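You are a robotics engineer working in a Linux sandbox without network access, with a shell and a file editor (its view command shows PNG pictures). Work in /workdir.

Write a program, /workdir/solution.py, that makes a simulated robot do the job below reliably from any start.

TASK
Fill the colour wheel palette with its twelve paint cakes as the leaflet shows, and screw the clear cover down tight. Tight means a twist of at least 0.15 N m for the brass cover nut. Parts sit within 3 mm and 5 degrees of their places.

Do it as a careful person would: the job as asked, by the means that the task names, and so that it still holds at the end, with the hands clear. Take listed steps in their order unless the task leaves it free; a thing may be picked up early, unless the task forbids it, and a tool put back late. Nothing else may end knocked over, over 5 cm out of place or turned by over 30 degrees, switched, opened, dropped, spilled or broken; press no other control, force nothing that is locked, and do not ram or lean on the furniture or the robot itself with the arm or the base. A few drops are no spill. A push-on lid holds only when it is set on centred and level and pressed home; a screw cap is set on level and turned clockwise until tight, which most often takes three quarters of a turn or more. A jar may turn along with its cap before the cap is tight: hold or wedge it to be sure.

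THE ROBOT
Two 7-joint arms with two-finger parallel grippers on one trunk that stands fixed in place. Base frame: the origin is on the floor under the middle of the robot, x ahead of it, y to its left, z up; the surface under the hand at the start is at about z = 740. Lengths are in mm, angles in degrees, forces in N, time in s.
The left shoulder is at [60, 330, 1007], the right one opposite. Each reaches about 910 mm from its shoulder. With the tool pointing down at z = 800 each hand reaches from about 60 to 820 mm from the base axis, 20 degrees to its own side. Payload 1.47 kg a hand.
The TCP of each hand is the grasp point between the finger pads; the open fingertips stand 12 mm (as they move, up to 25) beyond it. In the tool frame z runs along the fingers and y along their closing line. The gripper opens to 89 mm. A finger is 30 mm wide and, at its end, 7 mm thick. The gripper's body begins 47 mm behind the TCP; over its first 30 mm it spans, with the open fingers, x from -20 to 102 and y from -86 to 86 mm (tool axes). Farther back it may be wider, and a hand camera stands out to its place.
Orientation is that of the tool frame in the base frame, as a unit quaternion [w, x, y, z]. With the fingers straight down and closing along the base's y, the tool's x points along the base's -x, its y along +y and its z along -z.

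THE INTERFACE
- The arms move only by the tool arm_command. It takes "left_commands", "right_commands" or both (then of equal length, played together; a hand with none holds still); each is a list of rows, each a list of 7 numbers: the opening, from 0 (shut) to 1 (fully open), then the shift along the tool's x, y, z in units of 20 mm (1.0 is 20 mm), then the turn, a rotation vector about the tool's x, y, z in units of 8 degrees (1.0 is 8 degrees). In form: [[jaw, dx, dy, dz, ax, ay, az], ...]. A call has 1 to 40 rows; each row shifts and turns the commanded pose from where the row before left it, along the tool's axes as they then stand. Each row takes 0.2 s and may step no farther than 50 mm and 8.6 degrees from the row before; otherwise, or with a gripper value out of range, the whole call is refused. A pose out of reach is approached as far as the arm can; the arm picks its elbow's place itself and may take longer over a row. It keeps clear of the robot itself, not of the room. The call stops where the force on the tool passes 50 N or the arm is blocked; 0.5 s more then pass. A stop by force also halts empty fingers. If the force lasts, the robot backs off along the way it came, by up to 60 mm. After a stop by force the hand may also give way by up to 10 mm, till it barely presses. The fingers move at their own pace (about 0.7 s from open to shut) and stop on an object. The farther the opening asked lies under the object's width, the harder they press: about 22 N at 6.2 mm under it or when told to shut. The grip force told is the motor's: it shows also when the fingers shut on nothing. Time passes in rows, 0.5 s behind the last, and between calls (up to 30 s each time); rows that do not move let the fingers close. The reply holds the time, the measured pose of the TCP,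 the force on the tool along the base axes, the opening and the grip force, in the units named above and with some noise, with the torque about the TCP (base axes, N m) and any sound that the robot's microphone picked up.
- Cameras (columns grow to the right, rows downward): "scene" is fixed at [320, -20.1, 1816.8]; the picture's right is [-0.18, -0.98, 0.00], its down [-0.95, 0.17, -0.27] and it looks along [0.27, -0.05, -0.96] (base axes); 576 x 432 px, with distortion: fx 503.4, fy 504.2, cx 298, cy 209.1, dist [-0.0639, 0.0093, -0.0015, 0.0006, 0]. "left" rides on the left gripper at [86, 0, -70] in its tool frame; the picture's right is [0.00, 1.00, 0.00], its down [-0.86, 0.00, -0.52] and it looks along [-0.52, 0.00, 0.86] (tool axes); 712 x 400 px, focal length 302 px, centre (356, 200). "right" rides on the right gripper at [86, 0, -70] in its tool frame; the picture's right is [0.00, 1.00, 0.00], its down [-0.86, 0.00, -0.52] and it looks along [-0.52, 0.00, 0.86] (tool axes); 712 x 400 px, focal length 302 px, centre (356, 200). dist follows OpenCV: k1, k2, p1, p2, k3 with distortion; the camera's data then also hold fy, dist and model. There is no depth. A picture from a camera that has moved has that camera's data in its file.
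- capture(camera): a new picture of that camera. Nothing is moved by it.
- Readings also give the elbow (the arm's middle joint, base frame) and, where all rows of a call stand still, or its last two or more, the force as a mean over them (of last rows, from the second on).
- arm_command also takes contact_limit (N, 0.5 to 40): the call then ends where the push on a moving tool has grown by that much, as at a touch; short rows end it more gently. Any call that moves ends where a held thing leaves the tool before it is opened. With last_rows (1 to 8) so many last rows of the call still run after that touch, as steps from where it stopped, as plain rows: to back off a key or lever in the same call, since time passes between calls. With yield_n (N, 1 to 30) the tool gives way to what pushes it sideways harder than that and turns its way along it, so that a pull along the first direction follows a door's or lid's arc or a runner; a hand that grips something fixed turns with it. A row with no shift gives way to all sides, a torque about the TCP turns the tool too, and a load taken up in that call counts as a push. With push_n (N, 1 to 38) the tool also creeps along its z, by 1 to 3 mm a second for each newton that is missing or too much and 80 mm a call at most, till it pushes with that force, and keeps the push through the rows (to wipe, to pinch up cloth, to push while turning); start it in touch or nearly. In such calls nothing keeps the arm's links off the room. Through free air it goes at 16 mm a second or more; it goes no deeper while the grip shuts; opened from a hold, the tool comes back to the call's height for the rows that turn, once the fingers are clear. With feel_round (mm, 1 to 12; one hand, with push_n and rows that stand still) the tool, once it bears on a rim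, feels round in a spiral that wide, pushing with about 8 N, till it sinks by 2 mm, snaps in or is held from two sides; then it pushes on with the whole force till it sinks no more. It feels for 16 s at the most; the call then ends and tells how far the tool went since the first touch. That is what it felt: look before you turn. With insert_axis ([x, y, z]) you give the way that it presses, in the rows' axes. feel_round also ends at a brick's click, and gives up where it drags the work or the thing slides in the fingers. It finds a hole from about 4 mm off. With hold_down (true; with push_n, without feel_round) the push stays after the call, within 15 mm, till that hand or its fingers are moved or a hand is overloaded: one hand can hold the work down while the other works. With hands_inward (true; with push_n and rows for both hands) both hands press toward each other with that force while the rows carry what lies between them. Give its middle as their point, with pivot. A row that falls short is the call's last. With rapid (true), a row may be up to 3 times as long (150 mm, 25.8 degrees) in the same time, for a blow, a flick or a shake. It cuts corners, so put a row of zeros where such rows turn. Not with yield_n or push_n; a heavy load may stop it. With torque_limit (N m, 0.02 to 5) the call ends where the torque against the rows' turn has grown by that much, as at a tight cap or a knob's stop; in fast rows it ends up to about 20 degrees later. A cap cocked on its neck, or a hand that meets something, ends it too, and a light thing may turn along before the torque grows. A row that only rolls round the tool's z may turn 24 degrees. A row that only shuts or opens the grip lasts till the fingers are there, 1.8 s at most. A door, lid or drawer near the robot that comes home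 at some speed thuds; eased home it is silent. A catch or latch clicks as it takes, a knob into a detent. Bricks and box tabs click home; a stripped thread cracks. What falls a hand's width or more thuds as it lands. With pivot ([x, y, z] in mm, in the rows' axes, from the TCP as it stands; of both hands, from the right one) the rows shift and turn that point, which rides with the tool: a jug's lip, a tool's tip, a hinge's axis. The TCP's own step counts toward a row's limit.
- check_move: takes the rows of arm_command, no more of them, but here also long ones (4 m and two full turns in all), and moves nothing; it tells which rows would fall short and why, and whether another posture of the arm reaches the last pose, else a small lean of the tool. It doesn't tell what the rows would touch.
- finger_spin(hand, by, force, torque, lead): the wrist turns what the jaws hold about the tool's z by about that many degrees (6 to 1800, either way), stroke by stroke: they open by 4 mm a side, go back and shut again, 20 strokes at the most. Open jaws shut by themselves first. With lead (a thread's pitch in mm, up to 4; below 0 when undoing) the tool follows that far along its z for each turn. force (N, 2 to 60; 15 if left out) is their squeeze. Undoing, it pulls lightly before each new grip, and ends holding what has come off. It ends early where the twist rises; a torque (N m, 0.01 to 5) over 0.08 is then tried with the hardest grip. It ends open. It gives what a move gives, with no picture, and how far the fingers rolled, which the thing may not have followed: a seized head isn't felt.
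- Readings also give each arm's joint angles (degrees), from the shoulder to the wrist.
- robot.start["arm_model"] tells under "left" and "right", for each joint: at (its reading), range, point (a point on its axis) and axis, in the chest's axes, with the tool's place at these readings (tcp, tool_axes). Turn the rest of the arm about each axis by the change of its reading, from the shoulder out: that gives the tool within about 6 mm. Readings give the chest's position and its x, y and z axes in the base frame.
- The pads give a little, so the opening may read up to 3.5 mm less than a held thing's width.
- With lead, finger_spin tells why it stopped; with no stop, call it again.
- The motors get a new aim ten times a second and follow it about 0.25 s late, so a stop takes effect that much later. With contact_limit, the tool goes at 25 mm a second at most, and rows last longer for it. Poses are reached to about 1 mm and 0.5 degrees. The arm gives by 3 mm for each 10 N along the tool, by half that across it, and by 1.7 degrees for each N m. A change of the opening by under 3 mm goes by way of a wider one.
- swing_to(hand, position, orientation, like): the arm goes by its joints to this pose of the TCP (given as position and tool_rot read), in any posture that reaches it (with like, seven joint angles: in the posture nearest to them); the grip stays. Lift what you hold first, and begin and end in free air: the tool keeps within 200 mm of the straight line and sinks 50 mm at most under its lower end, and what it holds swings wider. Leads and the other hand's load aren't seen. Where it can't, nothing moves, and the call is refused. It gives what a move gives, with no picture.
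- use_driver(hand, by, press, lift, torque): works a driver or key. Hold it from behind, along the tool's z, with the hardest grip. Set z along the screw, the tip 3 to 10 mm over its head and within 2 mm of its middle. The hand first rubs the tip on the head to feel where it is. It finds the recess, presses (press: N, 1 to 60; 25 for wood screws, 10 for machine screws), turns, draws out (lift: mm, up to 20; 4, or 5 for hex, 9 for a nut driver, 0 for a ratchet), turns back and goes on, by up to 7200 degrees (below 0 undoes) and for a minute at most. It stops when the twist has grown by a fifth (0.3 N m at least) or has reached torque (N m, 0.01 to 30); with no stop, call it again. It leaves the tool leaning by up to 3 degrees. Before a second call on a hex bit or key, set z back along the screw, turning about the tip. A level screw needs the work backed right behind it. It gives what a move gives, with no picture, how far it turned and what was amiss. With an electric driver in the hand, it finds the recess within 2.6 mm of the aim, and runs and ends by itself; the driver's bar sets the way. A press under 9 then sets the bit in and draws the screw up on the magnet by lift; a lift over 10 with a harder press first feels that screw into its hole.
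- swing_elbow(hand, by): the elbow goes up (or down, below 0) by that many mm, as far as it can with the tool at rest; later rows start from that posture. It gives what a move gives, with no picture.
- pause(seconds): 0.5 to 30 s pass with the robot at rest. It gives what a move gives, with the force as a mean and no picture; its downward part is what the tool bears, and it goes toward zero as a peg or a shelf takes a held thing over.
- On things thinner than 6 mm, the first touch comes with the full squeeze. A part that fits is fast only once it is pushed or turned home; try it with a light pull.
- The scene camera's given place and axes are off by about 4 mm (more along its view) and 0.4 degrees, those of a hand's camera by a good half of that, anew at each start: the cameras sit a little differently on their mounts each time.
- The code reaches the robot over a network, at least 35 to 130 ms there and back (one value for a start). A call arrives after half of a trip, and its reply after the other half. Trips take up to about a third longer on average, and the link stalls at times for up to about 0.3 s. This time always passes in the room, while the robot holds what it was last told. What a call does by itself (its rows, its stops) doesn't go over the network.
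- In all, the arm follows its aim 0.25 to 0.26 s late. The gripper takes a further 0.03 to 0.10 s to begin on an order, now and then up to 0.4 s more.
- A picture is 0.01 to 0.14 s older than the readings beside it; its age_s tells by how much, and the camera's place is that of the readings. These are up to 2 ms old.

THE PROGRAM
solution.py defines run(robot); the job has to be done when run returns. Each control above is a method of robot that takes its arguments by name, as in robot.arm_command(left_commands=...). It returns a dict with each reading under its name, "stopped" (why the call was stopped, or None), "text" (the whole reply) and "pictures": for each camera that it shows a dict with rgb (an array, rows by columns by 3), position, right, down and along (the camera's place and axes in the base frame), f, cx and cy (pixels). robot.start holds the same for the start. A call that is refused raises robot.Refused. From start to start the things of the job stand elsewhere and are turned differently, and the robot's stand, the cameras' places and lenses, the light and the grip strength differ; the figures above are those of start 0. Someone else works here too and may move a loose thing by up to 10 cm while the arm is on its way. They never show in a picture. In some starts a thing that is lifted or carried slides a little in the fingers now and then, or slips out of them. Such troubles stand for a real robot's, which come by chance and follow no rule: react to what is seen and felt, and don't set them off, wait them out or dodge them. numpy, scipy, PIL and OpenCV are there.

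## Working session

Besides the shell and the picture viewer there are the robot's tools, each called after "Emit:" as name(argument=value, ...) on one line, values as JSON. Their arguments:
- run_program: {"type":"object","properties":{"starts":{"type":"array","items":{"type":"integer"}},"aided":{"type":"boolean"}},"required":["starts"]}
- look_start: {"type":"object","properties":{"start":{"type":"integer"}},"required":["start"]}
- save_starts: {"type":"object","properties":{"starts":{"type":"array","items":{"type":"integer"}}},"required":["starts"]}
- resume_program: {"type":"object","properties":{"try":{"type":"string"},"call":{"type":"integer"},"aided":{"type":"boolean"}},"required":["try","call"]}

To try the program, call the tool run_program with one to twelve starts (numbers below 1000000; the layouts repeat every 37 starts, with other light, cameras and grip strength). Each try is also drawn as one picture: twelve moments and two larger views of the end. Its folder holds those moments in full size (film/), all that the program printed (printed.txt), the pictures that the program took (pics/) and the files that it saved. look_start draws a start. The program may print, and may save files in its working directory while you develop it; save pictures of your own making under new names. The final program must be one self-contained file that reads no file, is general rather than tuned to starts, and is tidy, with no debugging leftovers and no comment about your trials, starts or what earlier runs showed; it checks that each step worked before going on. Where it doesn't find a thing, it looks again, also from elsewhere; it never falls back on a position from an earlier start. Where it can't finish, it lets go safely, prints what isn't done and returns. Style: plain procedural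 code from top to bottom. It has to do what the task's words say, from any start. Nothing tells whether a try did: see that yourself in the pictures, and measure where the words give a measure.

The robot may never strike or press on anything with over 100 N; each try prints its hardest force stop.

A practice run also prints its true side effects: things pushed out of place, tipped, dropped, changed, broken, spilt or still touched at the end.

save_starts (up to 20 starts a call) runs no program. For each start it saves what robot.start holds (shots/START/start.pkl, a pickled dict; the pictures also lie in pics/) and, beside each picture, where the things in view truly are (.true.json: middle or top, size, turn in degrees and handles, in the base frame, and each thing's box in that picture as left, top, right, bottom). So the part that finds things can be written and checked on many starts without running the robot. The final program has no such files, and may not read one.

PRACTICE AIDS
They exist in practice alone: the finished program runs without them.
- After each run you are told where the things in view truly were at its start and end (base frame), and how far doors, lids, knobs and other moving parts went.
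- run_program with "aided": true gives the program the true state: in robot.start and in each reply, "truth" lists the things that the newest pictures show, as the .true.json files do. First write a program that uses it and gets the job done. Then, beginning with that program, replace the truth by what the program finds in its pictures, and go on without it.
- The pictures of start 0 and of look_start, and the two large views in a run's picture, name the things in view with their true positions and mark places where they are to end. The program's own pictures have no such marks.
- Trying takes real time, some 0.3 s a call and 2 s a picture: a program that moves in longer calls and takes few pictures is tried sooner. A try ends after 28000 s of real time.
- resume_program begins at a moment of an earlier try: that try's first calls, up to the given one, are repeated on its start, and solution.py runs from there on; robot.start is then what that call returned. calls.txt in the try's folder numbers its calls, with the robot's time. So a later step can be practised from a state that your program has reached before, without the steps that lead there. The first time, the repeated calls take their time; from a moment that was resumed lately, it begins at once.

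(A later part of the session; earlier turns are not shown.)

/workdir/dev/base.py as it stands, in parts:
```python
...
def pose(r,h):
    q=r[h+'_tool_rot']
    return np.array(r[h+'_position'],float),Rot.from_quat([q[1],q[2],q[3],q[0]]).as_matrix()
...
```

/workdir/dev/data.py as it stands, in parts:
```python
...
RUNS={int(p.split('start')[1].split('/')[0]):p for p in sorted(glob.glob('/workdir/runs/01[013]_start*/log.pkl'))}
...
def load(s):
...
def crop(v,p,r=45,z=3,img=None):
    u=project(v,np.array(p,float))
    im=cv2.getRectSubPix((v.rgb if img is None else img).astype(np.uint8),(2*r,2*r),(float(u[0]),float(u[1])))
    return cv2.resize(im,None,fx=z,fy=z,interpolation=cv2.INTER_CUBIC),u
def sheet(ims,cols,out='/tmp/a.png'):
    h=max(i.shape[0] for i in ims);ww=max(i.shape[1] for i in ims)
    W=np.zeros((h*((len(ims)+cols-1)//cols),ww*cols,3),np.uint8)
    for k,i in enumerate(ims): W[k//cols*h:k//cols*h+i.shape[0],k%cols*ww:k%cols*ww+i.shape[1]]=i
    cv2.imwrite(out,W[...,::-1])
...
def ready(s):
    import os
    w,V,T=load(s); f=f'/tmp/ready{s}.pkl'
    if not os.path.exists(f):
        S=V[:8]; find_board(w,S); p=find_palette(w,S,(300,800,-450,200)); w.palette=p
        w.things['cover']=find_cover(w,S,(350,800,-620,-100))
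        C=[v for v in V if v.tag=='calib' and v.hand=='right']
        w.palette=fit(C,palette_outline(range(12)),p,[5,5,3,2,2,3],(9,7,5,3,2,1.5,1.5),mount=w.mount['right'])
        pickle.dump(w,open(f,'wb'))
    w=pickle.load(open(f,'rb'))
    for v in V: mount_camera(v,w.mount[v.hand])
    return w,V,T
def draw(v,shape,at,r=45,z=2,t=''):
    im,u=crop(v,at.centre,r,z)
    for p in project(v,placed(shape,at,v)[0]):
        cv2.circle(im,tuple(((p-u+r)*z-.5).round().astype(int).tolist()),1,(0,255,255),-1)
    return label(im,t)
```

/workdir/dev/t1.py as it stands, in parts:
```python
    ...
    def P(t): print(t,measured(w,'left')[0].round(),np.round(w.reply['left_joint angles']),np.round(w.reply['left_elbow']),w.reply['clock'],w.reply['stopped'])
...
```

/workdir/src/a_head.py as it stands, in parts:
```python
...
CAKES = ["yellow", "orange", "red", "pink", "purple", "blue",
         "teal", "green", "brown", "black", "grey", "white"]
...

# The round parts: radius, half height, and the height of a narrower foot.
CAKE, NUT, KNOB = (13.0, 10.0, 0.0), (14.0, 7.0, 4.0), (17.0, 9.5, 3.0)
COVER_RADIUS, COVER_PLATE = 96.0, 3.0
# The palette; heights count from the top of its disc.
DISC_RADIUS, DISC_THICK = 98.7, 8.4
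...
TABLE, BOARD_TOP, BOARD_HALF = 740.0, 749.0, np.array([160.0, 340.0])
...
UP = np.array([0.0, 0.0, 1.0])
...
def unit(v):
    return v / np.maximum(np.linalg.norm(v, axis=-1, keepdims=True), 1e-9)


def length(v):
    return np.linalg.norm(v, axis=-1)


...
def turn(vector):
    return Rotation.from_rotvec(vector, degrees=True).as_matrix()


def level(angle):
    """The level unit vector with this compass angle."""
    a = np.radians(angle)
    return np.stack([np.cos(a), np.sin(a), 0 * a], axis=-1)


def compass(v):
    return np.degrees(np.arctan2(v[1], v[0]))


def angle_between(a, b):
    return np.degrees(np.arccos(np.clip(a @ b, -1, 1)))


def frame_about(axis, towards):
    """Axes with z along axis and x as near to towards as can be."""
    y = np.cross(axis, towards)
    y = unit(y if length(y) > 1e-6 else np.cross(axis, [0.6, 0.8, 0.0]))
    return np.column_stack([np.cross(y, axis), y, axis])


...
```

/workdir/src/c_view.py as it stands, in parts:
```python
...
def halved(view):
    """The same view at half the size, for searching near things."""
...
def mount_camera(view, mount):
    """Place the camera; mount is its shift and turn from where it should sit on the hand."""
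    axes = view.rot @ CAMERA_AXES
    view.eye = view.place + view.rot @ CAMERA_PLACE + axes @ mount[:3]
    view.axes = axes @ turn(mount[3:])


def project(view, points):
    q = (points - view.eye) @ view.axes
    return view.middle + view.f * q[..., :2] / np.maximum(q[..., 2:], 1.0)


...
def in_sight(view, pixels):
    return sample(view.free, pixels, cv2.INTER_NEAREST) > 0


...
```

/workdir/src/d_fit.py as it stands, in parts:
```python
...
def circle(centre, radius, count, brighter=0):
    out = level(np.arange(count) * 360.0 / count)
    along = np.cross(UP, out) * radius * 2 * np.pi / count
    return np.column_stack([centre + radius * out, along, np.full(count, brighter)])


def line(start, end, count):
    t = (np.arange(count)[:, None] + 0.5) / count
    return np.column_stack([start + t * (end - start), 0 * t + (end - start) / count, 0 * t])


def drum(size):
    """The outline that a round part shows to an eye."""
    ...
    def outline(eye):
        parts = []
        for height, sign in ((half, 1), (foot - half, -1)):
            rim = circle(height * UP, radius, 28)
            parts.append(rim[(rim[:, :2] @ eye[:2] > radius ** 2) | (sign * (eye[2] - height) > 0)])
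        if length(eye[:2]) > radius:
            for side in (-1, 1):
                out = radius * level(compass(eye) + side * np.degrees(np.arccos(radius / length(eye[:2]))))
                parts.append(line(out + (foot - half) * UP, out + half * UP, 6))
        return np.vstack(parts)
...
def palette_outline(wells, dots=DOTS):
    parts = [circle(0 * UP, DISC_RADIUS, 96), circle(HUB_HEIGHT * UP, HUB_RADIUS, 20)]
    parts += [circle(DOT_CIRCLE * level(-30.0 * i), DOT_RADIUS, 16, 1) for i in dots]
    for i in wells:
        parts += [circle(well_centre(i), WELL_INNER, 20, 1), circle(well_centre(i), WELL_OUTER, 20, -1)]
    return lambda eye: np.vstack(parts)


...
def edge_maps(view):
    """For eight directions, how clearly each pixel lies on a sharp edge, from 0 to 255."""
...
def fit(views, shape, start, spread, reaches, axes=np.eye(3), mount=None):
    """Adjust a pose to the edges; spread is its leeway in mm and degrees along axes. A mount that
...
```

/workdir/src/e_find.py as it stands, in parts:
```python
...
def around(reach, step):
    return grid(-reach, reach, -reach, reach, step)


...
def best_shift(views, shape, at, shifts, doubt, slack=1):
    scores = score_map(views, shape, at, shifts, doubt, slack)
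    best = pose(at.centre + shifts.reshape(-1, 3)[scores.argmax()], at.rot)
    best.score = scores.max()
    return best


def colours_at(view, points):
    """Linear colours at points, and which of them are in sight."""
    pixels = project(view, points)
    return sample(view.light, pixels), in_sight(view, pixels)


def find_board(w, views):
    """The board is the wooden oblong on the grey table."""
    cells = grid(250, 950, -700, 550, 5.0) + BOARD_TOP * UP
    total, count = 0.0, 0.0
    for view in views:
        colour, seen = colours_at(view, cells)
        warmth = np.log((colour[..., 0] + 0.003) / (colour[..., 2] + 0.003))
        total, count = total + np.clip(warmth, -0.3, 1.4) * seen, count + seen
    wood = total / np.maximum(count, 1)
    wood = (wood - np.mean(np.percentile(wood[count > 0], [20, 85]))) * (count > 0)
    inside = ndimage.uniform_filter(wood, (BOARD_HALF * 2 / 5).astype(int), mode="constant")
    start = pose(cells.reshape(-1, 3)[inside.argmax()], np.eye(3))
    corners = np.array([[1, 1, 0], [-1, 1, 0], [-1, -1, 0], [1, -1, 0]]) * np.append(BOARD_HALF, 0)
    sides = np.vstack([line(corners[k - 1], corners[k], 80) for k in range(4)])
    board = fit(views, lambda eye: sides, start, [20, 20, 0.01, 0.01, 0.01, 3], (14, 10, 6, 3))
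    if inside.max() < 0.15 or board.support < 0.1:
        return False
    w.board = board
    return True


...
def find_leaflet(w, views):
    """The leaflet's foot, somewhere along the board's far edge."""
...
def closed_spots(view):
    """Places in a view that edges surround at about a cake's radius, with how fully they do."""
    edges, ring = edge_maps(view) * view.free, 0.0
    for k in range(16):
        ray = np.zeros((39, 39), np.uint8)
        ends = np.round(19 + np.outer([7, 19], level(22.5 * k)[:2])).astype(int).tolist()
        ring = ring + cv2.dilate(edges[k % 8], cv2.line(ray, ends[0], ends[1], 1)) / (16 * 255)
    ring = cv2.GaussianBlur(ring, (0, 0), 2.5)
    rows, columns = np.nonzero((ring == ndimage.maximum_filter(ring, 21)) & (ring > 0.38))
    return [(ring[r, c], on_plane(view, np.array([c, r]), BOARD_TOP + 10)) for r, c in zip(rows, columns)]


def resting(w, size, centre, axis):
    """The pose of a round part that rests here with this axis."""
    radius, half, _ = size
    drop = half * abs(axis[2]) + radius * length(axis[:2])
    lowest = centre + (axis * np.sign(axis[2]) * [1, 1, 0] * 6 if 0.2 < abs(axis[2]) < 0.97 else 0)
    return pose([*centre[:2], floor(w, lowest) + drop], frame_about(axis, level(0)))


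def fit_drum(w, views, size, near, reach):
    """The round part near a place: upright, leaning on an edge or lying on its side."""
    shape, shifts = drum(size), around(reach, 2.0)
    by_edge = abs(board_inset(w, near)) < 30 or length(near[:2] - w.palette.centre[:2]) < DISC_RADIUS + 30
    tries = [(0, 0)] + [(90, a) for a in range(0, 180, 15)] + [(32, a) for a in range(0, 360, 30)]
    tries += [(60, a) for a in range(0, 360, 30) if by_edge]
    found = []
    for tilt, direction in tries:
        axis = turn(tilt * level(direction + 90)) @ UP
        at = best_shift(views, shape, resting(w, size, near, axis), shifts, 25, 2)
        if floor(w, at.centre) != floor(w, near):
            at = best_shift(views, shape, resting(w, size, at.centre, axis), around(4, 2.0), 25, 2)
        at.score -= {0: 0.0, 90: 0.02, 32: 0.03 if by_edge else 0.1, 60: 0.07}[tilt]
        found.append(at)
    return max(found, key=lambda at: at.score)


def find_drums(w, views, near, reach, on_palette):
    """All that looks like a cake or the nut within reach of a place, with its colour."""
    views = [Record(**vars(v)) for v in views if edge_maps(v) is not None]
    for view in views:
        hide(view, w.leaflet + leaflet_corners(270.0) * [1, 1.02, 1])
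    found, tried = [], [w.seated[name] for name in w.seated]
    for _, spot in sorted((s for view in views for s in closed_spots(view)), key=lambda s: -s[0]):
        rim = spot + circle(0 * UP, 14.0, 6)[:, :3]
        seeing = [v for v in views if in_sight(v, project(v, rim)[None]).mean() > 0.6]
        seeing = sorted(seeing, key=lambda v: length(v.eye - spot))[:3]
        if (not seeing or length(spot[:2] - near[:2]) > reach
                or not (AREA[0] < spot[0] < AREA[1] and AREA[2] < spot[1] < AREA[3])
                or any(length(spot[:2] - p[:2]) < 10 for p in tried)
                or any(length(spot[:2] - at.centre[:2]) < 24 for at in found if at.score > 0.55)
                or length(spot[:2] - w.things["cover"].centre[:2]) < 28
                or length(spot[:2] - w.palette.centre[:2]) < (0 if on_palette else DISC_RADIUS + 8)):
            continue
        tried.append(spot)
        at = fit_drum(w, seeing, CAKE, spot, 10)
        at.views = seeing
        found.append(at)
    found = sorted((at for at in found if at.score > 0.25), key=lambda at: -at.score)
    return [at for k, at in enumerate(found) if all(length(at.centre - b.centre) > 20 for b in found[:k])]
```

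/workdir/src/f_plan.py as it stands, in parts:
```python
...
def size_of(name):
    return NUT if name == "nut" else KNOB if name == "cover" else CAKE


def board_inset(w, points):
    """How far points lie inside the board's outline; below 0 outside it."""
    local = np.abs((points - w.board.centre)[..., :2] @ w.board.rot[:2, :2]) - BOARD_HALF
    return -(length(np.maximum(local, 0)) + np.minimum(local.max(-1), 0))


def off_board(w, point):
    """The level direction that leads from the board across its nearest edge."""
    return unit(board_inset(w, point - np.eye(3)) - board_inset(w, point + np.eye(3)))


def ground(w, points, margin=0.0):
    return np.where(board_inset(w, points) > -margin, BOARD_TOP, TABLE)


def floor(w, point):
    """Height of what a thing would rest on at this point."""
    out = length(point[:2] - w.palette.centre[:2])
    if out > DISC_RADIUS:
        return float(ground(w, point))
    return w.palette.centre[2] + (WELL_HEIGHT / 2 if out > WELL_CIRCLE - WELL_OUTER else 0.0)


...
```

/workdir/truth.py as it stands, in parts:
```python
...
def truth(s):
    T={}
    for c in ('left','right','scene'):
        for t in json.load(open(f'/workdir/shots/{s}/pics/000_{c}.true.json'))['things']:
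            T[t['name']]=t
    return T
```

View /tmp/a.png

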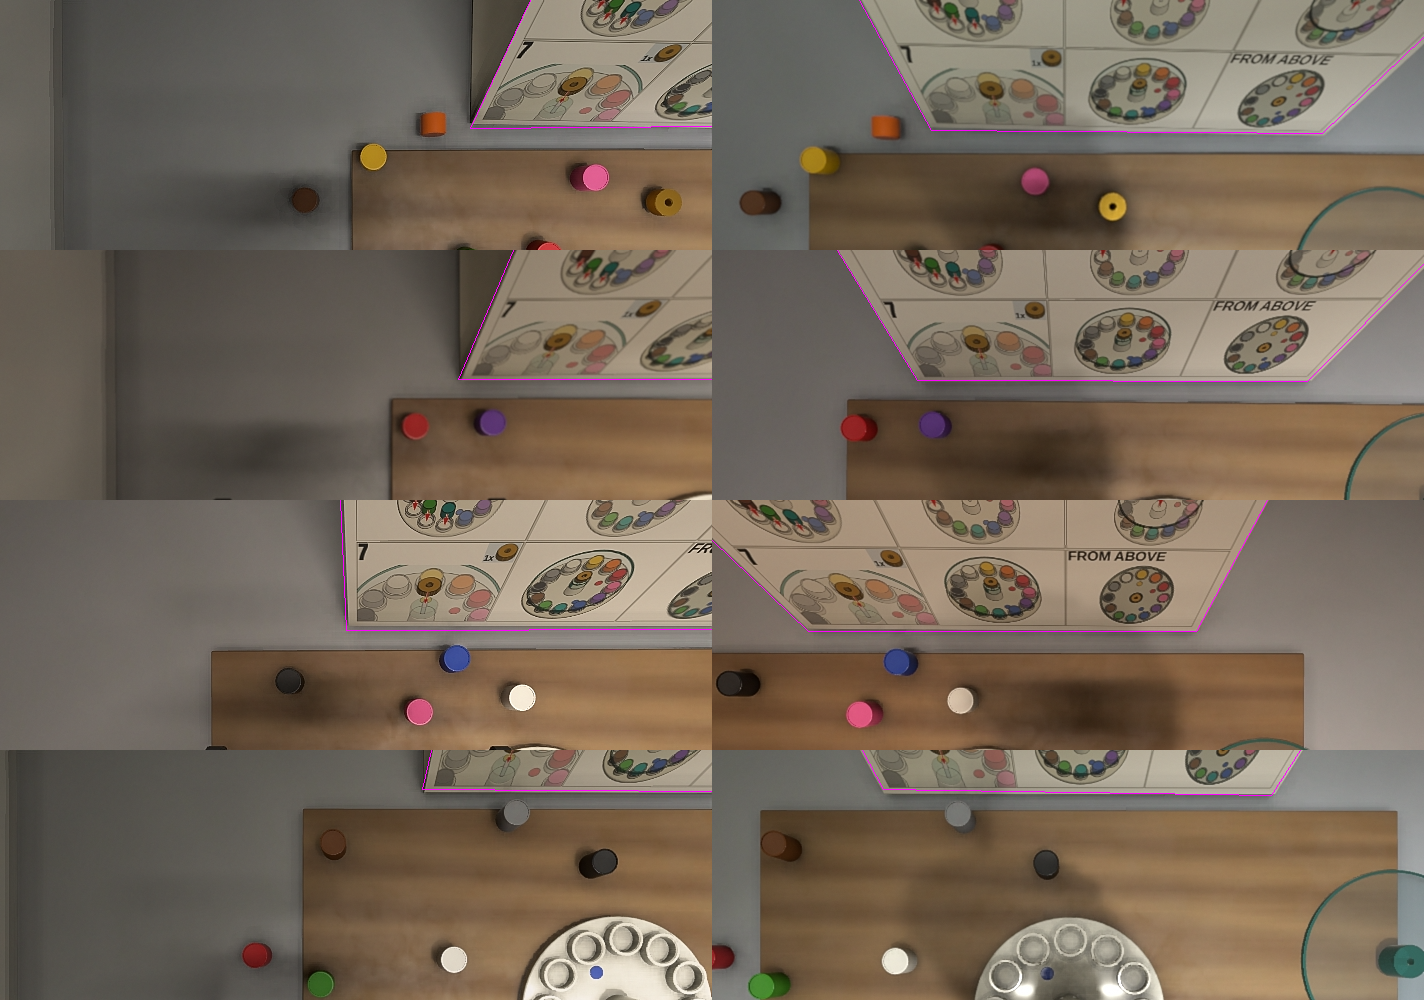

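```bash
cd /workdir; sed -i 's/(ring > 0.38)/(ring > 0.55)/; /w.dbg = scores/d' src/e_find.py; cat >> dev/data.py <<'E'
def drums(s):
    import os
    w,V,T=ready(s); f=f'/tmp/drums{s}.pkl'; S=V[:8]
    if not os.path.exists(f):
        find_leaflet(w,S); t=time.time(); D=find_drums(w,S,w.board.centre,900,False); print(s,len(D),round(time.time()-t,1),end='; ')
        names=[n for n in T if n in CAKES+['nut']]; P=np.array([T[n]['centre'] for n in names]); o={}
        for at in D:
            d=length(P[:,:2]-at.centre[:2]);k=d.argmin(); at.views=None
            o[names[k] if d[k]<12 else f'x{len(o)}']=at
        pickle.dump((w.leaflet,o),open(f,'wb'))
    w.leaflet,o=pickle.load(open(f,'rb'))
    w.things.update({n:at for n,at in o.items() if n[0]!='x'})
    return w,V,T,o
E
cat > /tmp/x.py <<'E'
exec(open('/workdir/dev/data.py').read())
for s in RUNS:
    w,V,T,o=drums(s); S=V[:8]
    # wood vs table across the board's edges
    R=[];Pp=[]
    for v in S:
        for a,b,nrm in (([-160,-330,0],[-160,330,0],[-1,0,0]),([-150,340,0],[150,340,0],[0,1,0]),([-150,-340,0],[150,-340,0],[0,-1,0])):
            p=w.board.centre+line(np.array(a,float),np.array(b,float),30)[:,:3]
            c1,s1=colours_at(v,(p-np.array(nrm)*18)[None]);c2,s2=colours_at(v,(p+np.array(nrm)*22)[None])
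            ok=(s1&s2&(c2.max(-1)<.95))[0]; R.append((c1/c2)[0][ok]); Pp.append(c2[0][ok]/c2[0][ok].mean(1,keepdims=True))
    print(s,len(o),'wood/table',np.median(np.vstack(R),0),'table',[np.median(np.vstack(Pp[3*k:3*k+3]),0).round(2).tolist().__repr__()[:0] or np.median(np.vstack(Pp[3*k:3*k+3]),0) for k in (0,2,3,7)])
E
python /tmp/x.py
```

```text
1 14 4.2; 1 14 wood/table [0.76 0.48 0.25] table [array([1.01, 0.99, 0.99], dtype=float32), array([1.03, 1.01, 0.96], dtype=float32), array([0.94, 1.  , 1.07], dtype=float32), array([0.95, 1.01, 1.05], dtype=float32)]
25 16 5.2; 25 16 wood/table [0.68 0.43 0.22] table [array([1.07, 1.  , 0.94], dtype=float32), array([1.1 , 1.  , 0.91], dtype=float32), array([1.03, 1.03, 0.94], dtype=float32), array([1.06, 1.02, 0.92], dtype=float32)]
11 17 4.8; 11 17 wood/table [0.69 0.44 0.24] table [array([1.05, 1.  , 0.95], dtype=float32), array([1.11, 1.  , 0.88], dtype=float32), array([1.04, 1.  , 0.96], dtype=float32), array([1.05, 1.  , 0.94], dtype=float32)]
14 15 4.1; 14 15 wood/table [0.68 0.43 0.23] table [array([1.09, 1.  , 0.91], dtype=float32), array([1.16, 1.  , 0.84], dtype=float32), array([1.01, 1.  , 0.99], dtype=float32), array([1.04, 0.99, 0.96], dtype=float32)]
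18 25 7.4; 18 25 wood/table [0.69 0.43 0.23] table [array([1.01, 1.01, 0.98], dtype=float32), array([1.05, 1.02, 0.93], dtype=float32), array([0.98, 1.  , 1.03], dtype=float32), array([1., 1., 1.], dtype=float32)]
29 17 4.9; 29 17 wood/table [0.7  0.46 0.26] table [array([1.04, 1.  , 0.96], dtype=float32), array([1.09, 1.01, 0.88], dtype=float32), array([0.98, 1.01, 1.01], dtype=float32), array([1.  , 1.02, 0.99], dtype=float32)]
30 16 4.8; 30 16 wood/table [0.73 0.46 0.24] table [array([1.05, 0.99, 0.95], dtype=float32), array([1.11, 0.99, 0.9 ], dtype=float32), array([1.08, 1.  , 0.91], dtype=float32), array([1.11, 1.  , 0.88], dtype=float32)]
33 25 8.2; 33 25 wood/table [0.68 0.42 0.22] table [array([1.07, 1.  , 0.93], dtype=float32), array([1.14, 1.  , 0.86], dtype=float32), array([1.14, 0.99, 0.88], dtype=float32), array([1.14, 0.99, 0.87], dtype=float32)]
4 28 8.0; 4 28 wood/table [0.75 0.47 0.24] table [array([1.03, 1.  , 0.97], dtype=float32), array([1.07, 1.01, 0.92], dtype=float32), array([0.98, 1.  , 1.02], dtype=float32), array([0.98, 1.  , 1.02], dtype=float32)]
8 21 4.3; 8 21 wood/table [0.74 0.45 0.25] table [array([1.12, 1.  , 0.88], dtype=float32), array([1.17, 0.99, 0.85], dtype=float32), array([1.08, 1.03, 0.9 ], dtype=float32), array([1.09, 1.03, 0.88], dtype=float32)]
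9 21 5.5; 9 21 wood/table [0.71 0.44 0.24] table [array([1.  , 1.  , 0.99], dtype=float32), array([1.04, 1.  , 0.96], dtype=float32), array([1.15, 0.96, 0.89], dtype=float32), array([1.18, 0.96, 0.86], dtype=float32)]/tmp/x.py:10: RuntimeWarning: invalid value encountered in divide
  ok=(s1&s2&(c2.max(-1)<.95))[0]; R.append((c1/c2)[0][ok]); Pp.append(c2[0][ok]/c2[0][ok].mean(1,keepdims=True))
/tmp/x.py:10: RuntimeWarning: divide by zero encountered in divide
  ok=(s1&s2&(c2.max(-1)<.95))[0]; R.append((c1/c2)[0][ok]); Pp.append(c2[0][ok]/c2[0][ok].mean(1,keepdims=True))
```

```bash
cd /workdir; python - <<'E'
s=open('/workdir/src/e_find.py').read()
s=s.replace('''def find_drums(''','''def albedo_of(w, views, at):
    """The colour of a round part's upper side, as a share of what the table would show there."""
    top = at.centre + 9 * UP + circle(0 * UP, 7.5, 16)[:, :3]
    beside = at.centre + np.vstack([circle(0 * UP, r, 24)[:, :3] for r in (25, 33)])
    beside[:, 2] = ground(w, beside)
    under = np.where(beside[:, 2:] > TABLE, WOOD, 1.0)
    on_palette = length(beside[:, :2] - w.palette.centre[:2]) < DISC_RADIUS
    beside[on_palette, 2], under[on_palette] = w.palette.centre[2], ENAMEL
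    albedos = []
    for view in views:
        (colour, seen), (light, lit) = colours_at(view, top[None]), colours_at(view, beside[None])
        if seen.sum() > 4 and lit.sum() > 4:
            light = (light[0] + 0.002)[lit[0]] / under[lit[0]]
            level_of = light.mean(1, keepdims=True)
            light = np.median(light / level_of, 0) * np.percentile(level_of, 60)
            albedos.append(np.median(colour[seen], 0) / light)
    return np.median(albedos, 0) if albedos else None


def find_drums(''')
open('/workdir/src/e_find.py','w').write(s)
s=open('/workdir/src/a_head.py').read()
s=s.replace('''

# The round parts''','''
WOOD, ENAMEL = (0.71, 0.45, 0.24), (1.9, 1.85, 1.6)

# The round parts''')
open('/workdir/src/a_head.py','w').write(s)
E
cat > /tmp/x.py <<'E'
exec(open('/workdir/dev/data.py').read())
import warnings; warnings.simplefilter('ignore')
A={};B={};EN=[]
for s in RUNS:
    w,V,T,o=drums(s); S=V[:8]
    for n,at in o.items():
        vs=sorted(S,key=lambda v:length(v.eye-at.centre))
        vs=[v for v in vs if in_sight(v,project(v,at.centre+circle(0*UP,14,6)[:,:3])[None]).mean()>.6][:4]
        A.setdefault(n if n[0]!='x' else 'x',[]).append(albedo_of(w,vs,at))
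    for v in V[8:]:
        if v.tag in o and v.tag in v.truth:
            B.setdefault(v.tag,[]).append(albedo_of(w,[v],pose(v.truth[v.tag]['centre'],np.eye(3))))
    for v in S:
        a,sa=colours_at(v,(w.palette.centre+circle(0*UP,33,24)[:,:3])[None]); p=w.palette.centre+circle(0*UP,125,24)[:,:3]; b,sb=colours_at(v,p[None])
        b=b/np.where(ground(w,p)[:,None]>TABLE,WOOD,1)
        if sa.mean()>.8 and sb.mean()>.6: EN.append(np.median(a[sa],0)/np.median(b[sb],0))
print('enamel',np.median(EN,0),np.std(EN,0))
def feat(a):
    a=np.array(a); t=np.log(a+0.15*a.max(-1,keepdims=True)); return np.concatenate([np.log(a.max(-1,keepdims=True)+.02),t[...,:1]-t[...,1:2],t[...,2:]-t[...,1:2]],-1)
for n in CAKES+['nut','x']:
    f=feat(A[n]); print(n,np.median(A[n],0),'f',f.min(0),f.max(0),end='')
    if n in B: f=feat(B[n]); print('  close',f.min(0),f.max(0),end='')
    print()
E
python /tmp/x.py
```

```text
enamel [1.92 2.01 1.81] [0.77 0.92 0.86]
yellow [2.29 1.54 0.09] f [ 0.34 -0.02 -1.51] [ 1.07  0.47 -1.2 ]Traceback (most recent call last):
  File "/tmp/x.py", line 22, in <module>
    if n in B: f=feat(B[n]); print('  close',f.min(0),f.max(0),end='')
                 ~~~~^^^^^^
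  File "/tmp/x.py", line 19, in feat
    a=np.array(a); t=np.log(a+0.15*a.max(-1,keepdims=True)); return np.concatenate([np.log(a.max(-1,keepdims=True)+.02),t[...,:1]-t[...,1:2],t[...,2:]-t[...,1:2]],-1)
ValueError: setting an array element with a sequence. The requested array has an inhomogeneous shape after 1 dimensions. The detected shape was (11,) + inhomogeneous part.
```

```bash
cd /workdir; sed -i 's/a=np.array(a); t=/a=np.array([x for x in a if x is not None]); t=/; s/np.median(A\[n\],0)/np.median([x for x in A[n] if x is not None],0)/' /tmp/x.py; python /tmp/x.py
```

```text
enamel [1.92 2.01 1.81] [0.77 0.92 0.86]
yellow [2.29 1.54 0.09] f [ 0.34 -0.02 -1.51] [ 1.07  0.47 -1.2 ]  close [-0.42  0.43 -1.56] [ 0.92  0.56 -1.41]
orange [2.22 0.47 0.07] f [ 0.51  0.98 -0.78] [ 1.02  1.26 -0.65]  close [ 0.29  1.13 -0.68] [ 0.51  1.23 -0.65]
red [1.65 0.11 0.11] f [ 0.18  1.55 -0.03] [0.79 1.76 0.03]  close [0.02 1.74 0.02] [0.35 1.79 0.03]
pink [2.29 0.4  0.95] f [0.66 1.19 0.51] [1.12 1.42 0.66]  close [-0.2   1.38  0.56] [0.48 1.41 0.65]
purple [0.52 0.19 1.04] f [-0.03  0.6   1.17] [0.34 0.74 1.35]  close [-0.54  0.8   1.46] [-0.54  0.8   1.46]
blue [0.13 0.25 1.2 ] f [ 0.02 -0.36  1.11] [ 0.52 -0.33  1.19]
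teal [0.09 0.77 0.7 ] f [-0.39 -1.81 -0.09] [ 0.09 -1.44 -0.05]  close [-0.72 -1.81 -0.1 ] [-0.34 -1.61 -0.05]
green [0.25 1.04 0.12] f [-0.13 -1.13 -1.61] [ 0.28 -0.99 -1.44]  close [-0.27 -1.11 -1.62] [-0.27 -1.11 -1.62]
brown [0.58 0.23 0.1 ] f [-0.85  0.71 -0.57] [-0.41  0.8  -0.52]  close [-1.88  0.69 -0.75] [-0.29  0.89 -0.54]
black [0.11 0.11 0.1 ] f [-2.65 -0.02 -0.21] [-1.81  0.14  0.02]  close [-3.12  0.03 -0.28] [-1.89  0.15 -0.04]
grey [0.77 0.76 0.77] f [-0.32 -0.07 -0.06] [0.15 0.03 0.06]  close [-1.45 -0.05 -0.14] [-0.12  0.06  0.01]
white [2.33 2.25 2.09] f [ 0.4  -0.05 -0.2 ] [0.96 0.05 0.08]  close [-0.1   0.03 -0.24] [ 0.97  0.09 -0.12]
nut [0.9  0.6  0.05] f [-0.88  0.04 -1.31] [ 0.29  0.54 -0.58]  close [ 0.05  0.4  -1.35] [ 0.99  0.54 -0.77]
x [0.71 0.46 0.27] f [-3.46 -0.51 -0.56] [0.37 0.72 0.04]
```

```bash
cd /workdir; python - <<'E'
s=open('/workdir/src/d_fit.py').read()
s=s.replace('''        if length(eye[:2]) > radius:
''','''        if size == NUT and eye[2] > half:
            parts.append(circle(half * UP, NUT_HOLE, 10))
        if length(eye[:2]) > radius:
''')
open('/workdir/src/d_fit.py','w').write(s)
s=open('/workdir/src/a_head.py').read()
s=s.replace("COVER_RADIUS, COVER_PLATE = 96.0, 3.0","COVER_RADIUS, COVER_PLATE, NUT_HOLE = 96.0, 3.0, 3.9")
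open('/workdir/src/a_head.py','w').write(s)
E
cat > /tmp/x.py <<'E'
exec(open('/workdir/dev/data.py').read())
import warnings; warnings.simplefilter('ignore')
ims=[];res={}
for s in RUNS:
    w,V,T,o=drums(s); S=V[:8]
    out=[]
    for n in ('yellow','nut'):
        at=o[n]; vs=sorted(S,key=lambda v:length(v.eye-at.centre))
        vs=[v for v in vs if in_sight(v,project(v,at.centre+circle(0*UP,14,6)[:,:3])[None]).mean()>.6][:3]
        a=fit_drum(w,vs,NUT,at.centre,4); b=fit_drum(w,vs,CAKE,at.centre,4)
        hole=best_shift(vs,lambda e:circle(7*UP,NUT_HOLE,12),a,around(2,2.),5,2).score
        out.append((n,round(float(a.score-b.score),2),round(float(hole),2),round(angle_between(a.rot[:,2],UP))))
    print(s,out)
    for v in V[8:]:
        if v.tag=='nut':
            at=fit_drum(w,[halved(v)],NUT,o['nut'].centre,10)
            up=at.rot[2,2]>.99
            for foot in (2,3,4,5,6):
                res.setdefault(foot,[]).append(fit([v],drum((14.,7.,foot)),at,[3,3,.3]+[.01 if up else 10]*2+[.01],(5,3,2,1.5)).support)
            at=fit([v],drum(NUT),at,[3,3,.3]+[.01 if up else 10]*2+[.01],(5,3,2,1.5))
            ims.append(draw(v,drum(NUT),at,45,3,f"{s} {(at.centre-v.truth['nut']['centre']).round(1)} {angle_between(at.rot[:,2],UP):.0f}"))
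print({k:np.mean(x).round(2) for k,x in res.items()})
sheet(ims,6)
E
python /tmp/x.py
```

```text
1 [('yellow', -0.16, 0.16, 0), ('nut', 0.14, 0.72, 0)]
25 [('yellow', -0.18, 0.19, 0), ('nut', 0.12, 0.74, 0)]
11 [('yellow', -0.12, 0.13, 0), ('nut', 0.24, 0.78, 0)]
14 [('yellow', -0.17, 0.34, 0), ('nut', -0.0, 0.72, 32)]
18 [('yellow', -0.18, 0.15, 0), ('nut', 0.09, 0.77, 0)]
29 [('yellow', -0.1, 0.17, 0), ('nut', 0.18, 0.75, 0)]
30 [('yellow', -0.12, 0.34, 0), ('nut', 0.04, 0.58, 0)]
33 [('yellow', -0.19, 0.18, 0), ('nut', 0.09, 0.8, 0)]
4 [('yellow', -0.15, 0.06, 0), ('nut', 0.13, 0.72, 0)]
8 [('yellow', -0.17, 0.18, 0), ('nut', 0.22, 0.84, 0)]
9 [('yellow', -0.15, 0.13, 0), ('nut', 0.17, 0.77, 0)]
{2: np.float64(0.56), 3: np.float64(0.58), 4: np.float64(0.65), 5: np.float64(0.61), 6: np.float64(0.63)}
```

View /tmp/a.png

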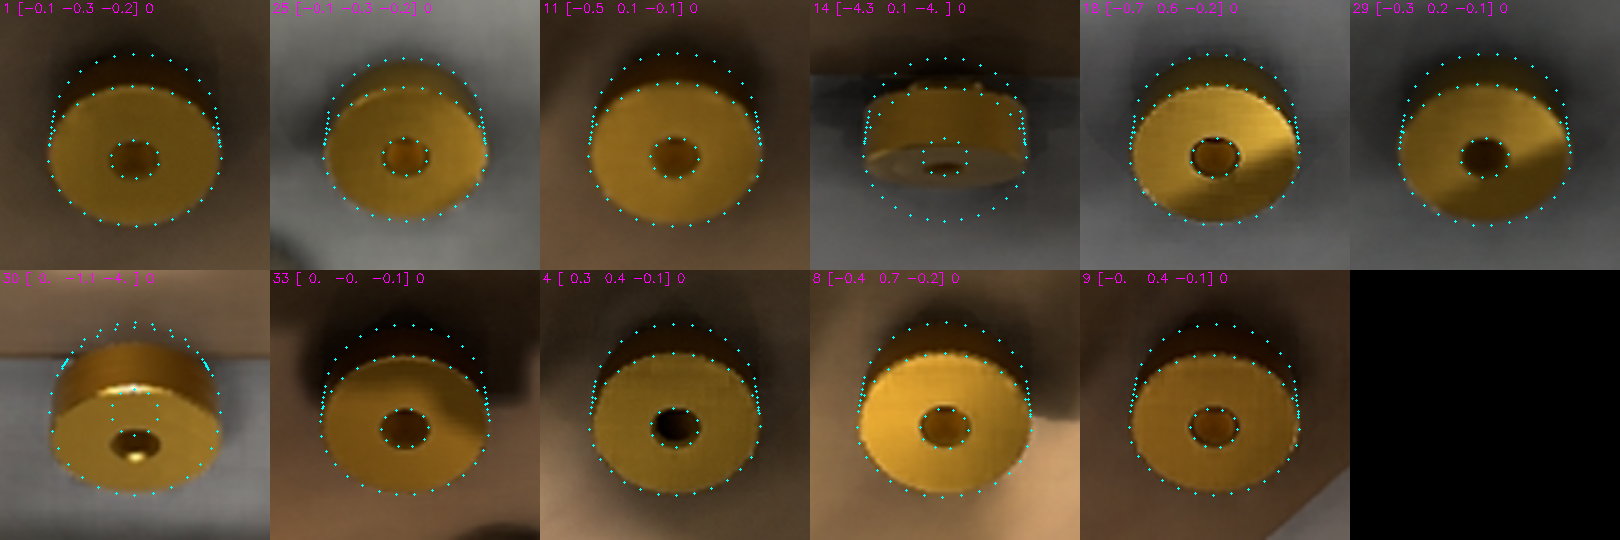

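```bash
cd /workdir; python - <<'E'
s=open('/workdir/src/e_find.py').read()
a=s.index("def resting("); b=s.index("def albedo_of(")
s=s[:a]+'''def resting(w, size, centre, axis):
    """The pose of a round part that rests here with this axis."""
    radius, half, foot = size
    drop = max(half * abs(axis[2]), (half - foot) * abs(axis[2]) + radius * length(axis[:2]))
    lowest = centre + (8 * unit(axis * [1, 1, 0]) if 0.2 < axis[2] < 0.98 else 0)
    return pose([*centre[:2], floor(w, lowest) + drop], frame_about(axis, level(0)))


def on_palette(w, point, margin=0.0):
    return length(point[..., :2] - w.palette.centre[:2]) < DISC_RADIUS + margin


def drum_guesses(w, views, size, near, reach):
    """The best pose of a round part near a place for each way to rest: upright, leaning, lying."""
    shape, guesses = drum(size), []
    tilts = {0: [0], 90: range(0, 180, 15)}
    if on_palette(w, near, 25):
        tilts.update({tilt: range(0, 360, 30) for tilt in (22, 42, 65)})
    elif abs(board_inset(w, near)) < 30:
        tilts.update({tilt: compass(off_board(w, near)) + np.arange(-45, 46, 15) for tilt in (26, 40)})
    for tilt, directions in tilts.items():
        found = []
        for direction in directions:
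            axis = turn(tilt * level(direction + 90)) @ UP
            at = best_shift(views, shape, resting(w, size, near, axis), around(reach, 2.0), 25, 2)
            rest = resting(w, size, at.centre, axis)
            found.append(at if rest.centre[2] == at.centre[2] else best_shift(views, shape, rest, around(6, 2.0), 25, 2))
        guesses.append(max(found, key=lambda at: at.score))
        guesses[-1].score -= 0.025 * (tilt != 0)
    return sorted(guesses, key=lambda at: -at.score)


def refine_drum(w, view, size, guess):
    """Fit a resting part closely, keeping it on what it rests on."""
    axis, uneven = guess.rot[:, 2], on_palette(w, guess.centre, 20)
    leans = 0.2 < axis[2] < 0.99
    spread = [3, 3, 3 if uneven else 1 if leans else 0.2] + [8 if leans else 3 if uneven else 0.01] * 2 + [8]
    at = fit([view], drum(size), guess, spread, (5, 4, 3, 2))
    at.score = best_shift([view], drum(size), at, around(0, 1), 25).score - 0.025 * (axis[2] < 0.99)
    return at


'''+s[b:]
s=s.replace('''    on_palette = length(beside[:, :2] - w.palette.centre[:2]) < DISC_RADIUS
    beside[on_palette, 2], under[on_palette] = w.palette.centre[2], ENAMEL
''','''    white = on_palette(w, beside)
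    beside[white, 2], under[white] = w.palette.centre[2], ENAMEL
''')
s=s.replace("def find_drums(w, views, near, reach, on_palette):","def find_drums(w, views, near, reach, palette_too):")
s=s.replace("or length(spot[:2] - w.palette.centre[:2]) < (0 if on_palette else DISC_RADIUS + 8)):","or (on_palette(w, spot, 8) and not palette_too)):")
s=s.replace("at = fit_drum(w, seeing, CAKE, spot, 10)","at = drum_guesses(w, seeing, CAKE, spot, 10)[0]")
open('/workdir/src/e_find.py','w').write(s)
s=open('/workdir/src/a_head.py').read()
s=s.replace("(14.0, 7.0, 4.0)","(14.0, 7.0, 4.5)").replace("(1.9, 1.85, 1.6)","(2.0, 2.0, 1.8)")
open('/workdir/src/a_head.py','w').write(s)
E
cat > /tmp/x.py <<'E'
exec(open('/workdir/dev/data.py').read())
import warnings; warnings.simplefilter('ignore')
ims=[];R=[]
for s in RUNS:
    w,V,T,o=drums(s); S=V[:8]
    for v in V[8:]:
        if v.tag in o and v.tag in v.truth:
            size=size_of(v.tag); t=v.truth[v.tag]
            G=drum_guesses(w,[halved(v)],size,o[v.tag].centre,10)
            F=sorted([refine_drum(w,v,size,g) for g in G[:3] if g.score>G[0].score-.2],key=lambda a:-a.score); at=F[0]
            e=at.centre-t['centre']; tl=angle_between(at.rot[:,2],UP)
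            R.append((G[0].score,at.score,at.support,length(e[:2]),abs(e[2]),abs(tl-t['tilt']),v.hand=='left'))
            if length(e[:2])>2.5 or abs(tl-t['tilt'])>4 or at.score<.42 or t['tilt']>10 and t['tilt']<80:
                ims.append(draw(v,drum(size),at,45,2,f"{s} {v.tag[:3]} {v.hand[0]} {length(e[:2]):.1f} {tl:.0f}/{t['tilt']} {G[0].score:.2f}"))
R=np.array(R)
for h in (0,1): print(h,(R[:,6]==h).sum(),'\n',np.percentile(R[R[:,6]==h,:6],[0,5,50,95,100],axis=0))
sheet(ims,8)
E
python /tmp/x.py
```

```text
0 48 
 [[ 0.27  0.11  0.37  0.03  0.    0.  ]
 [ 0.55  0.47  0.54  0.1   0.01  0.  ]
 [ 0.66  0.62  0.74  0.42  0.05  0.  ]
 [ 0.71  0.71  0.85  2.08  0.14  1.09]
 [ 0.72  0.72  0.89 96.88  0.64  1.73]]
1 28 
 [[ 0.29  0.16  0.43  0.98  0.    0.  ]
 [ 0.59  0.44  0.5   1.08  0.01  0.  ]
 [ 0.64  0.65  0.76  2.08  0.07  0.  ]
 [ 0.71  0.69  0.9   6.13  3.02 90.  ]
 [ 0.71  0.69  0.96 63.78  6.05 90.  ]]
```

View /tmp/a.png

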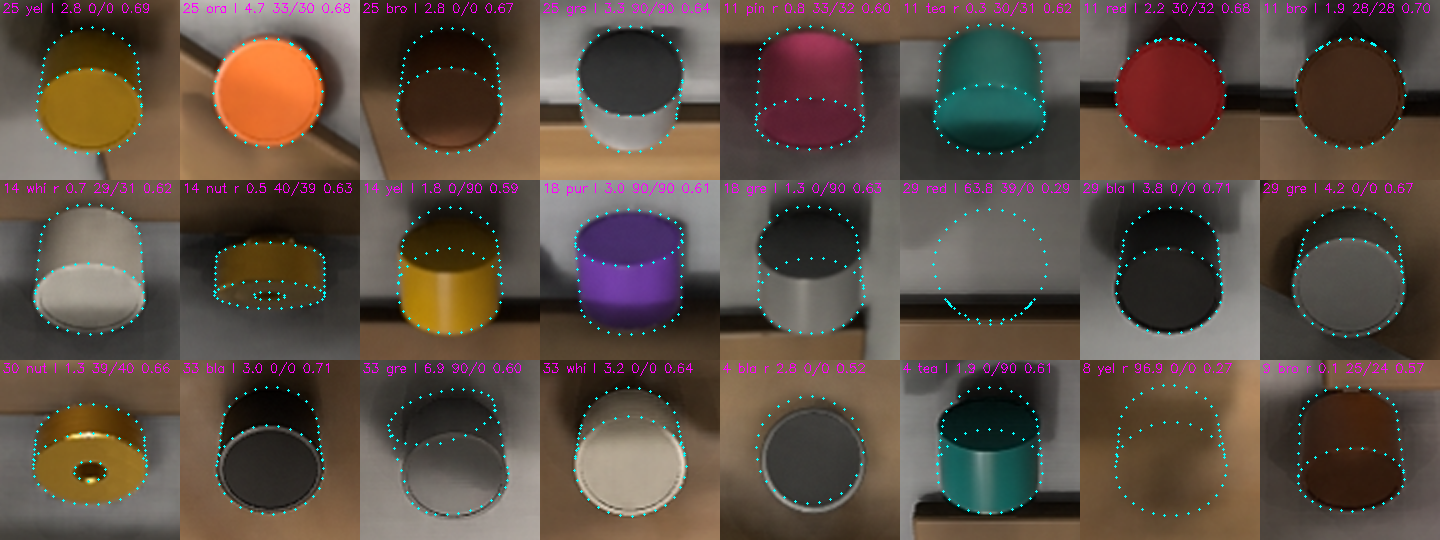

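```bash
cd /workdir; python - <<'E'
s=open('/workdir/src/e_find.py').read()
s=s.replace('''    corners = np.array([[1, 1, 0], [-1, 1, 0], [-1, -1, 0], [1, -1, 0]]) * np.append(BOARD_HALF, 0)
    sides = np.vstack([line(corners[k - 1], corners[k], 80) for k in range(4)])
    board = fit(views, lambda eye: sides, start,''','''    board = fit(views, board_outline, start,''')
s=s.replace('''def find_board(''','''def board_outline(eye):
    """The board's upper edges, but for those whose side shows."""
    corners = np.array([[1, 1, 0], [-1, 1, 0], [-1, -1, 0], [1, -1, 0]]) * np.append(BOARD_HALF, 0)
    sides = np.vstack([line(corners[k - 1], corners[k], 80) for k in range(4)])
    return sides[((eye - sides[:, :3]) * unit(np.cross(sides[:, 3:6], UP))).sum(1) < 20]


def find_board(''')
open('/workdir/src/e_find.py','w').write(s)
s=open('/workdir/dev/data.py').read()
s=s.replace('''        pickle.dump(w,open(f,'wb'))
''','''        for v in V: mount_camera(v,w.mount[v.hand])
        w.board=fit(S[3:],board_outline,w.board,[5,5,.01,.01,.01,1],(5,3,2)); sp=w.board.support
        b=fit(S[:3],board_outline,w.board,[.01]*6,(9,6,4,3,2),mount=w.mount['left'])
        C=[v for v in V if v.tag=='calib' and v.hand=='left']; m=np.zeros(6)
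        fit(C,palette_outline(range(12)),w.palette,[.01]*6,(9,7,5,3,2,1.5,1.5),mount=m)
        print(s,(w.board.centre-T['board']['centre'])[:2],round(sp,2),round(b.support,2),w.mount['left'],m)
        pickle.dump(w,open(f,'wb'))
''')
open('/workdir/dev/data.py','w').write(s)
E
rm /tmp/ready*.pkl /tmp/drums*.pkl; sed -i 's/G=drum_guesses(w,\[halved(v)\],size/vs=[u for u in sorted(S,key=lambda u:length(u.eye-o[v.tag].centre)) if in_sight(u,project(u,o[v.tag].centre+circle(0*UP,14,6)[:,:3])[None]).mean()>.6][:int(sys.argv[1])]\n            G=drum_guesses(w,[halved(v)]+vs,size/' /tmp/x.py; python /tmp/x.py 0
```

```text
1 [-0.2  -0.08] 0.57 0.65 [ 5.05  4.66 -0.15  0.25 -0.37 -0.5 ] [ 0.23  0.9   0.83  0.04  0.14 -0.36]
1 16 3.7; 25 [0.45 0.59] 0.77 0.88 [-0.09 -1.35 -3.37  0.22 -0.03  0.47] [ 1.95 -1.51 -2.39  0.13 -0.2   0.52]
25 16 2.8; 11 [-0.08 -1.34] 0.51 0.8 [-2.8   2.09  1.96  0.08  0.21 -0.11] [-2.26  0.52  2.18  0.05  0.18 -0.4 ]
11 17 2.8; 14 [ 0.67 -0.19] 0.91 0.84 [-0.01  2.35 -3.17  0.11  0.07  0.15] [-1.19  2.5  -2.67  0.19 -0.03  0.09]
14 15 3.1; 18 [-0.23  0.17] 0.85 0.88 [-0.05  2.76 -0.11 -0.08 -0.05 -0.01] [ 0.43  2.73  0.49  0.06 -0.2  -0.  ]
18 25 3.8; 29 [0.24 0.42] 0.65 0.79 [-0.03 -2.82  1.86  0.07  0.21  0.2 ] [ 3.65  0.1   2.41  0.45 -0.03  0.07]
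29 16 2.7; 30 [-0.25  1.85] 0.63 0.98 [-0.01 -1.58 -0.26 -0.04 -0.15  0.22] [ 0.01 -0.1   1.07 -0.05 -0.41  0.44]
30 16 2.4; 33 [0.02 0.58] 0.98 0.94 [-0.51  3.71  0.02  0.25 -0.36  0.03] [-0.4   2.99  0.76  0.19 -0.25  0.  ]
33 25 3.8; 4 [ 0.94 -0.59] 0.61 0.96 [ 3.97  0.6  -3.31 -0.15 -0.32 -0.36] [ 1.43  0.54 -2.09  0.17 -0.03 -0.51]
4 26 4.4; 8 [ 0.17 -0.19] 0.81 0.92 [ 0.04  1.47 -0.17 -0.12 -0.08  0.09] [-0.06  0.82  0.08 -0.08 -0.13  0.02]
8 21 3.4; 9 [0.4  0.38] 0.63 0.89 [ 0.13 -1.57 -3.47  0.18 -0.07  0.2 ] [-0.48  0.1  -2.65  0.23 -0.21  0.3 ]
9 21 4.8; 0 48 
 [[ 0.27  0.11  0.37  0.03  0.    0.  ]
 [ 0.55  0.47  0.51  0.1   0.01  0.  ]
 [ 0.66  0.62  0.74  0.42  0.05  0.  ]
 [ 0.72  0.71  0.85  1.76  0.14  0.95]
 [ 0.74  0.72  0.89 96.88  0.51  1.73]]
1 28 
 [[ 0.25  0.17  0.37  0.38  0.01  0.  ]
 [ 0.62  0.45  0.49  0.63  0.01  0.  ]
 [ 0.65  0.67  0.8   1.56  0.04  0.  ]
 [ 0.71  0.71  0.95  5.33  1.9   8.4 ]
 [ 0.72  0.72  0.98 74.4   3.   90.  ]]
```

View /tmp/a.png

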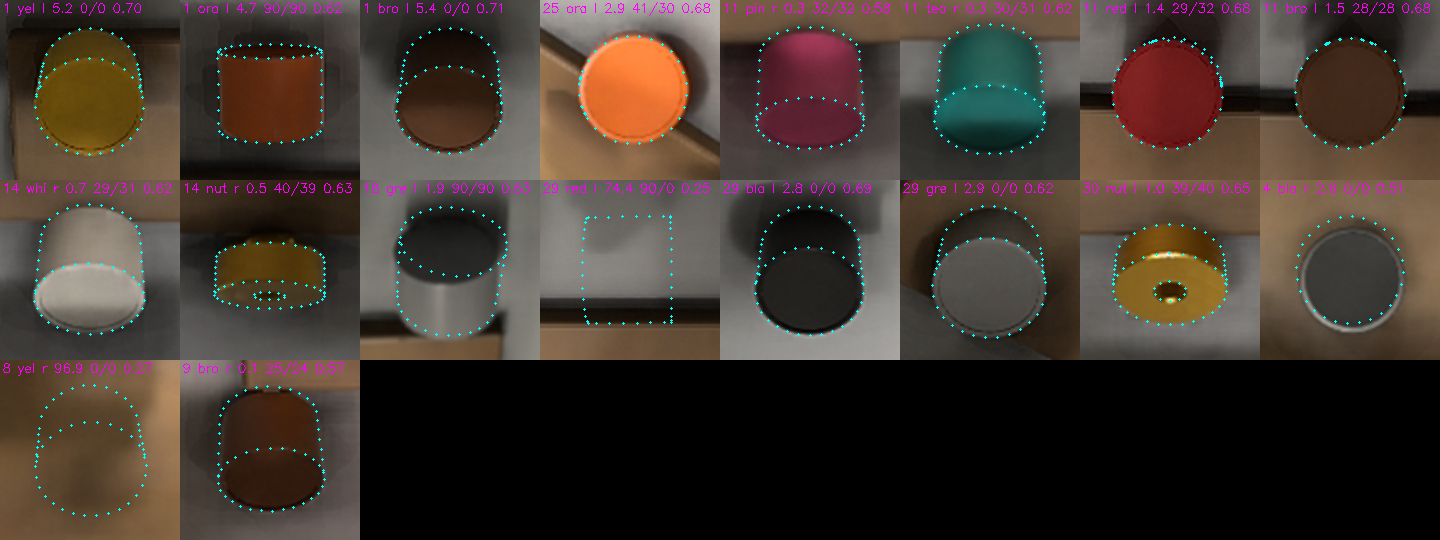

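```bash
cd /workdir; cat > /tmp/y.py <<'E'
exec(open('/workdir/dev/data.py').read())
ims=[]
for s,n in ((4,'black'),(18,'grey'),(33,'grey'),(11,'grey')):
    w,V,T,o=drums(s); v=[v for v in V if v.tag==n][0]; t=v.truth[n]
    print(s,t['centre'],o[n].centre,v.rot[:,2],v.place)
    h=halved(v); G=drum_guesses(w,[h],CAKE,o[n].centre,10); print([(g.centre,round(g.score,2)) for g in G])
    at=pose(t['centre'],o[n].rot)
    ims+=[draw(v,drum(CAKE),at,45,4),crop(v,t['centre'],45,4,np.repeat(edge_maps(v).max(0)[...,None],3,2))[0],crop(h,t['centre'],22,8,np.repeat(edge_maps(h).max(0)[...,None],3,2))[0]]
sheet(ims[0::3]+ims[1::3]+ims[2::3],4)
E
python /tmp/y.py
```

```text
4 [808.0, -30.0, 759.0] [808.79 -29.76 759.  ] [ 0.52  0.14 -0.85] [777.2 -38.5 810.3]
[(array([812.79, -27.76, 759.  ]), np.float32(0.51)), (array([810.79, -27.76, 762.  ]), np.float32(0.5))]
18 [753.0, 202.0, 753.0] [753.9  202.41 753.  ] [ 0.04 -0.14 -0.99] [752.2 214.6 806.7]
[(array([755.9 , 204.41, 753.  ]), np.float32(0.63)), (array([755.9 , 196.41, 750.  ]), np.float32(0.51)), (array([755.9 , 204.41, 756.02]), np.float32(0.49)), (array([751.9 , 206.41, 754.69]), np.float32(0.48))]
33 [626.0, 432.0, 750.0] [625.47 433.93 750.  ] [ 0.  0. -1.] [625.3 432.1 810.7]
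[(array([627.47, 433.93, 750.  ]), np.float32(0.64)), (array([629.47, 435.93, 753.  ]), np.float32(0.51))]
11 [383.0, -97.0, 750.0] [382.09 -96.79 750.  ] [ 0.01 -0.   -1.  ] [384.  -97.4 809.3]
[(array([384.09, -96.79, 750.  ]), np.float32(0.59)), (array([386.09, -98.79, 753.  ]), np.float32(0.52))]
```

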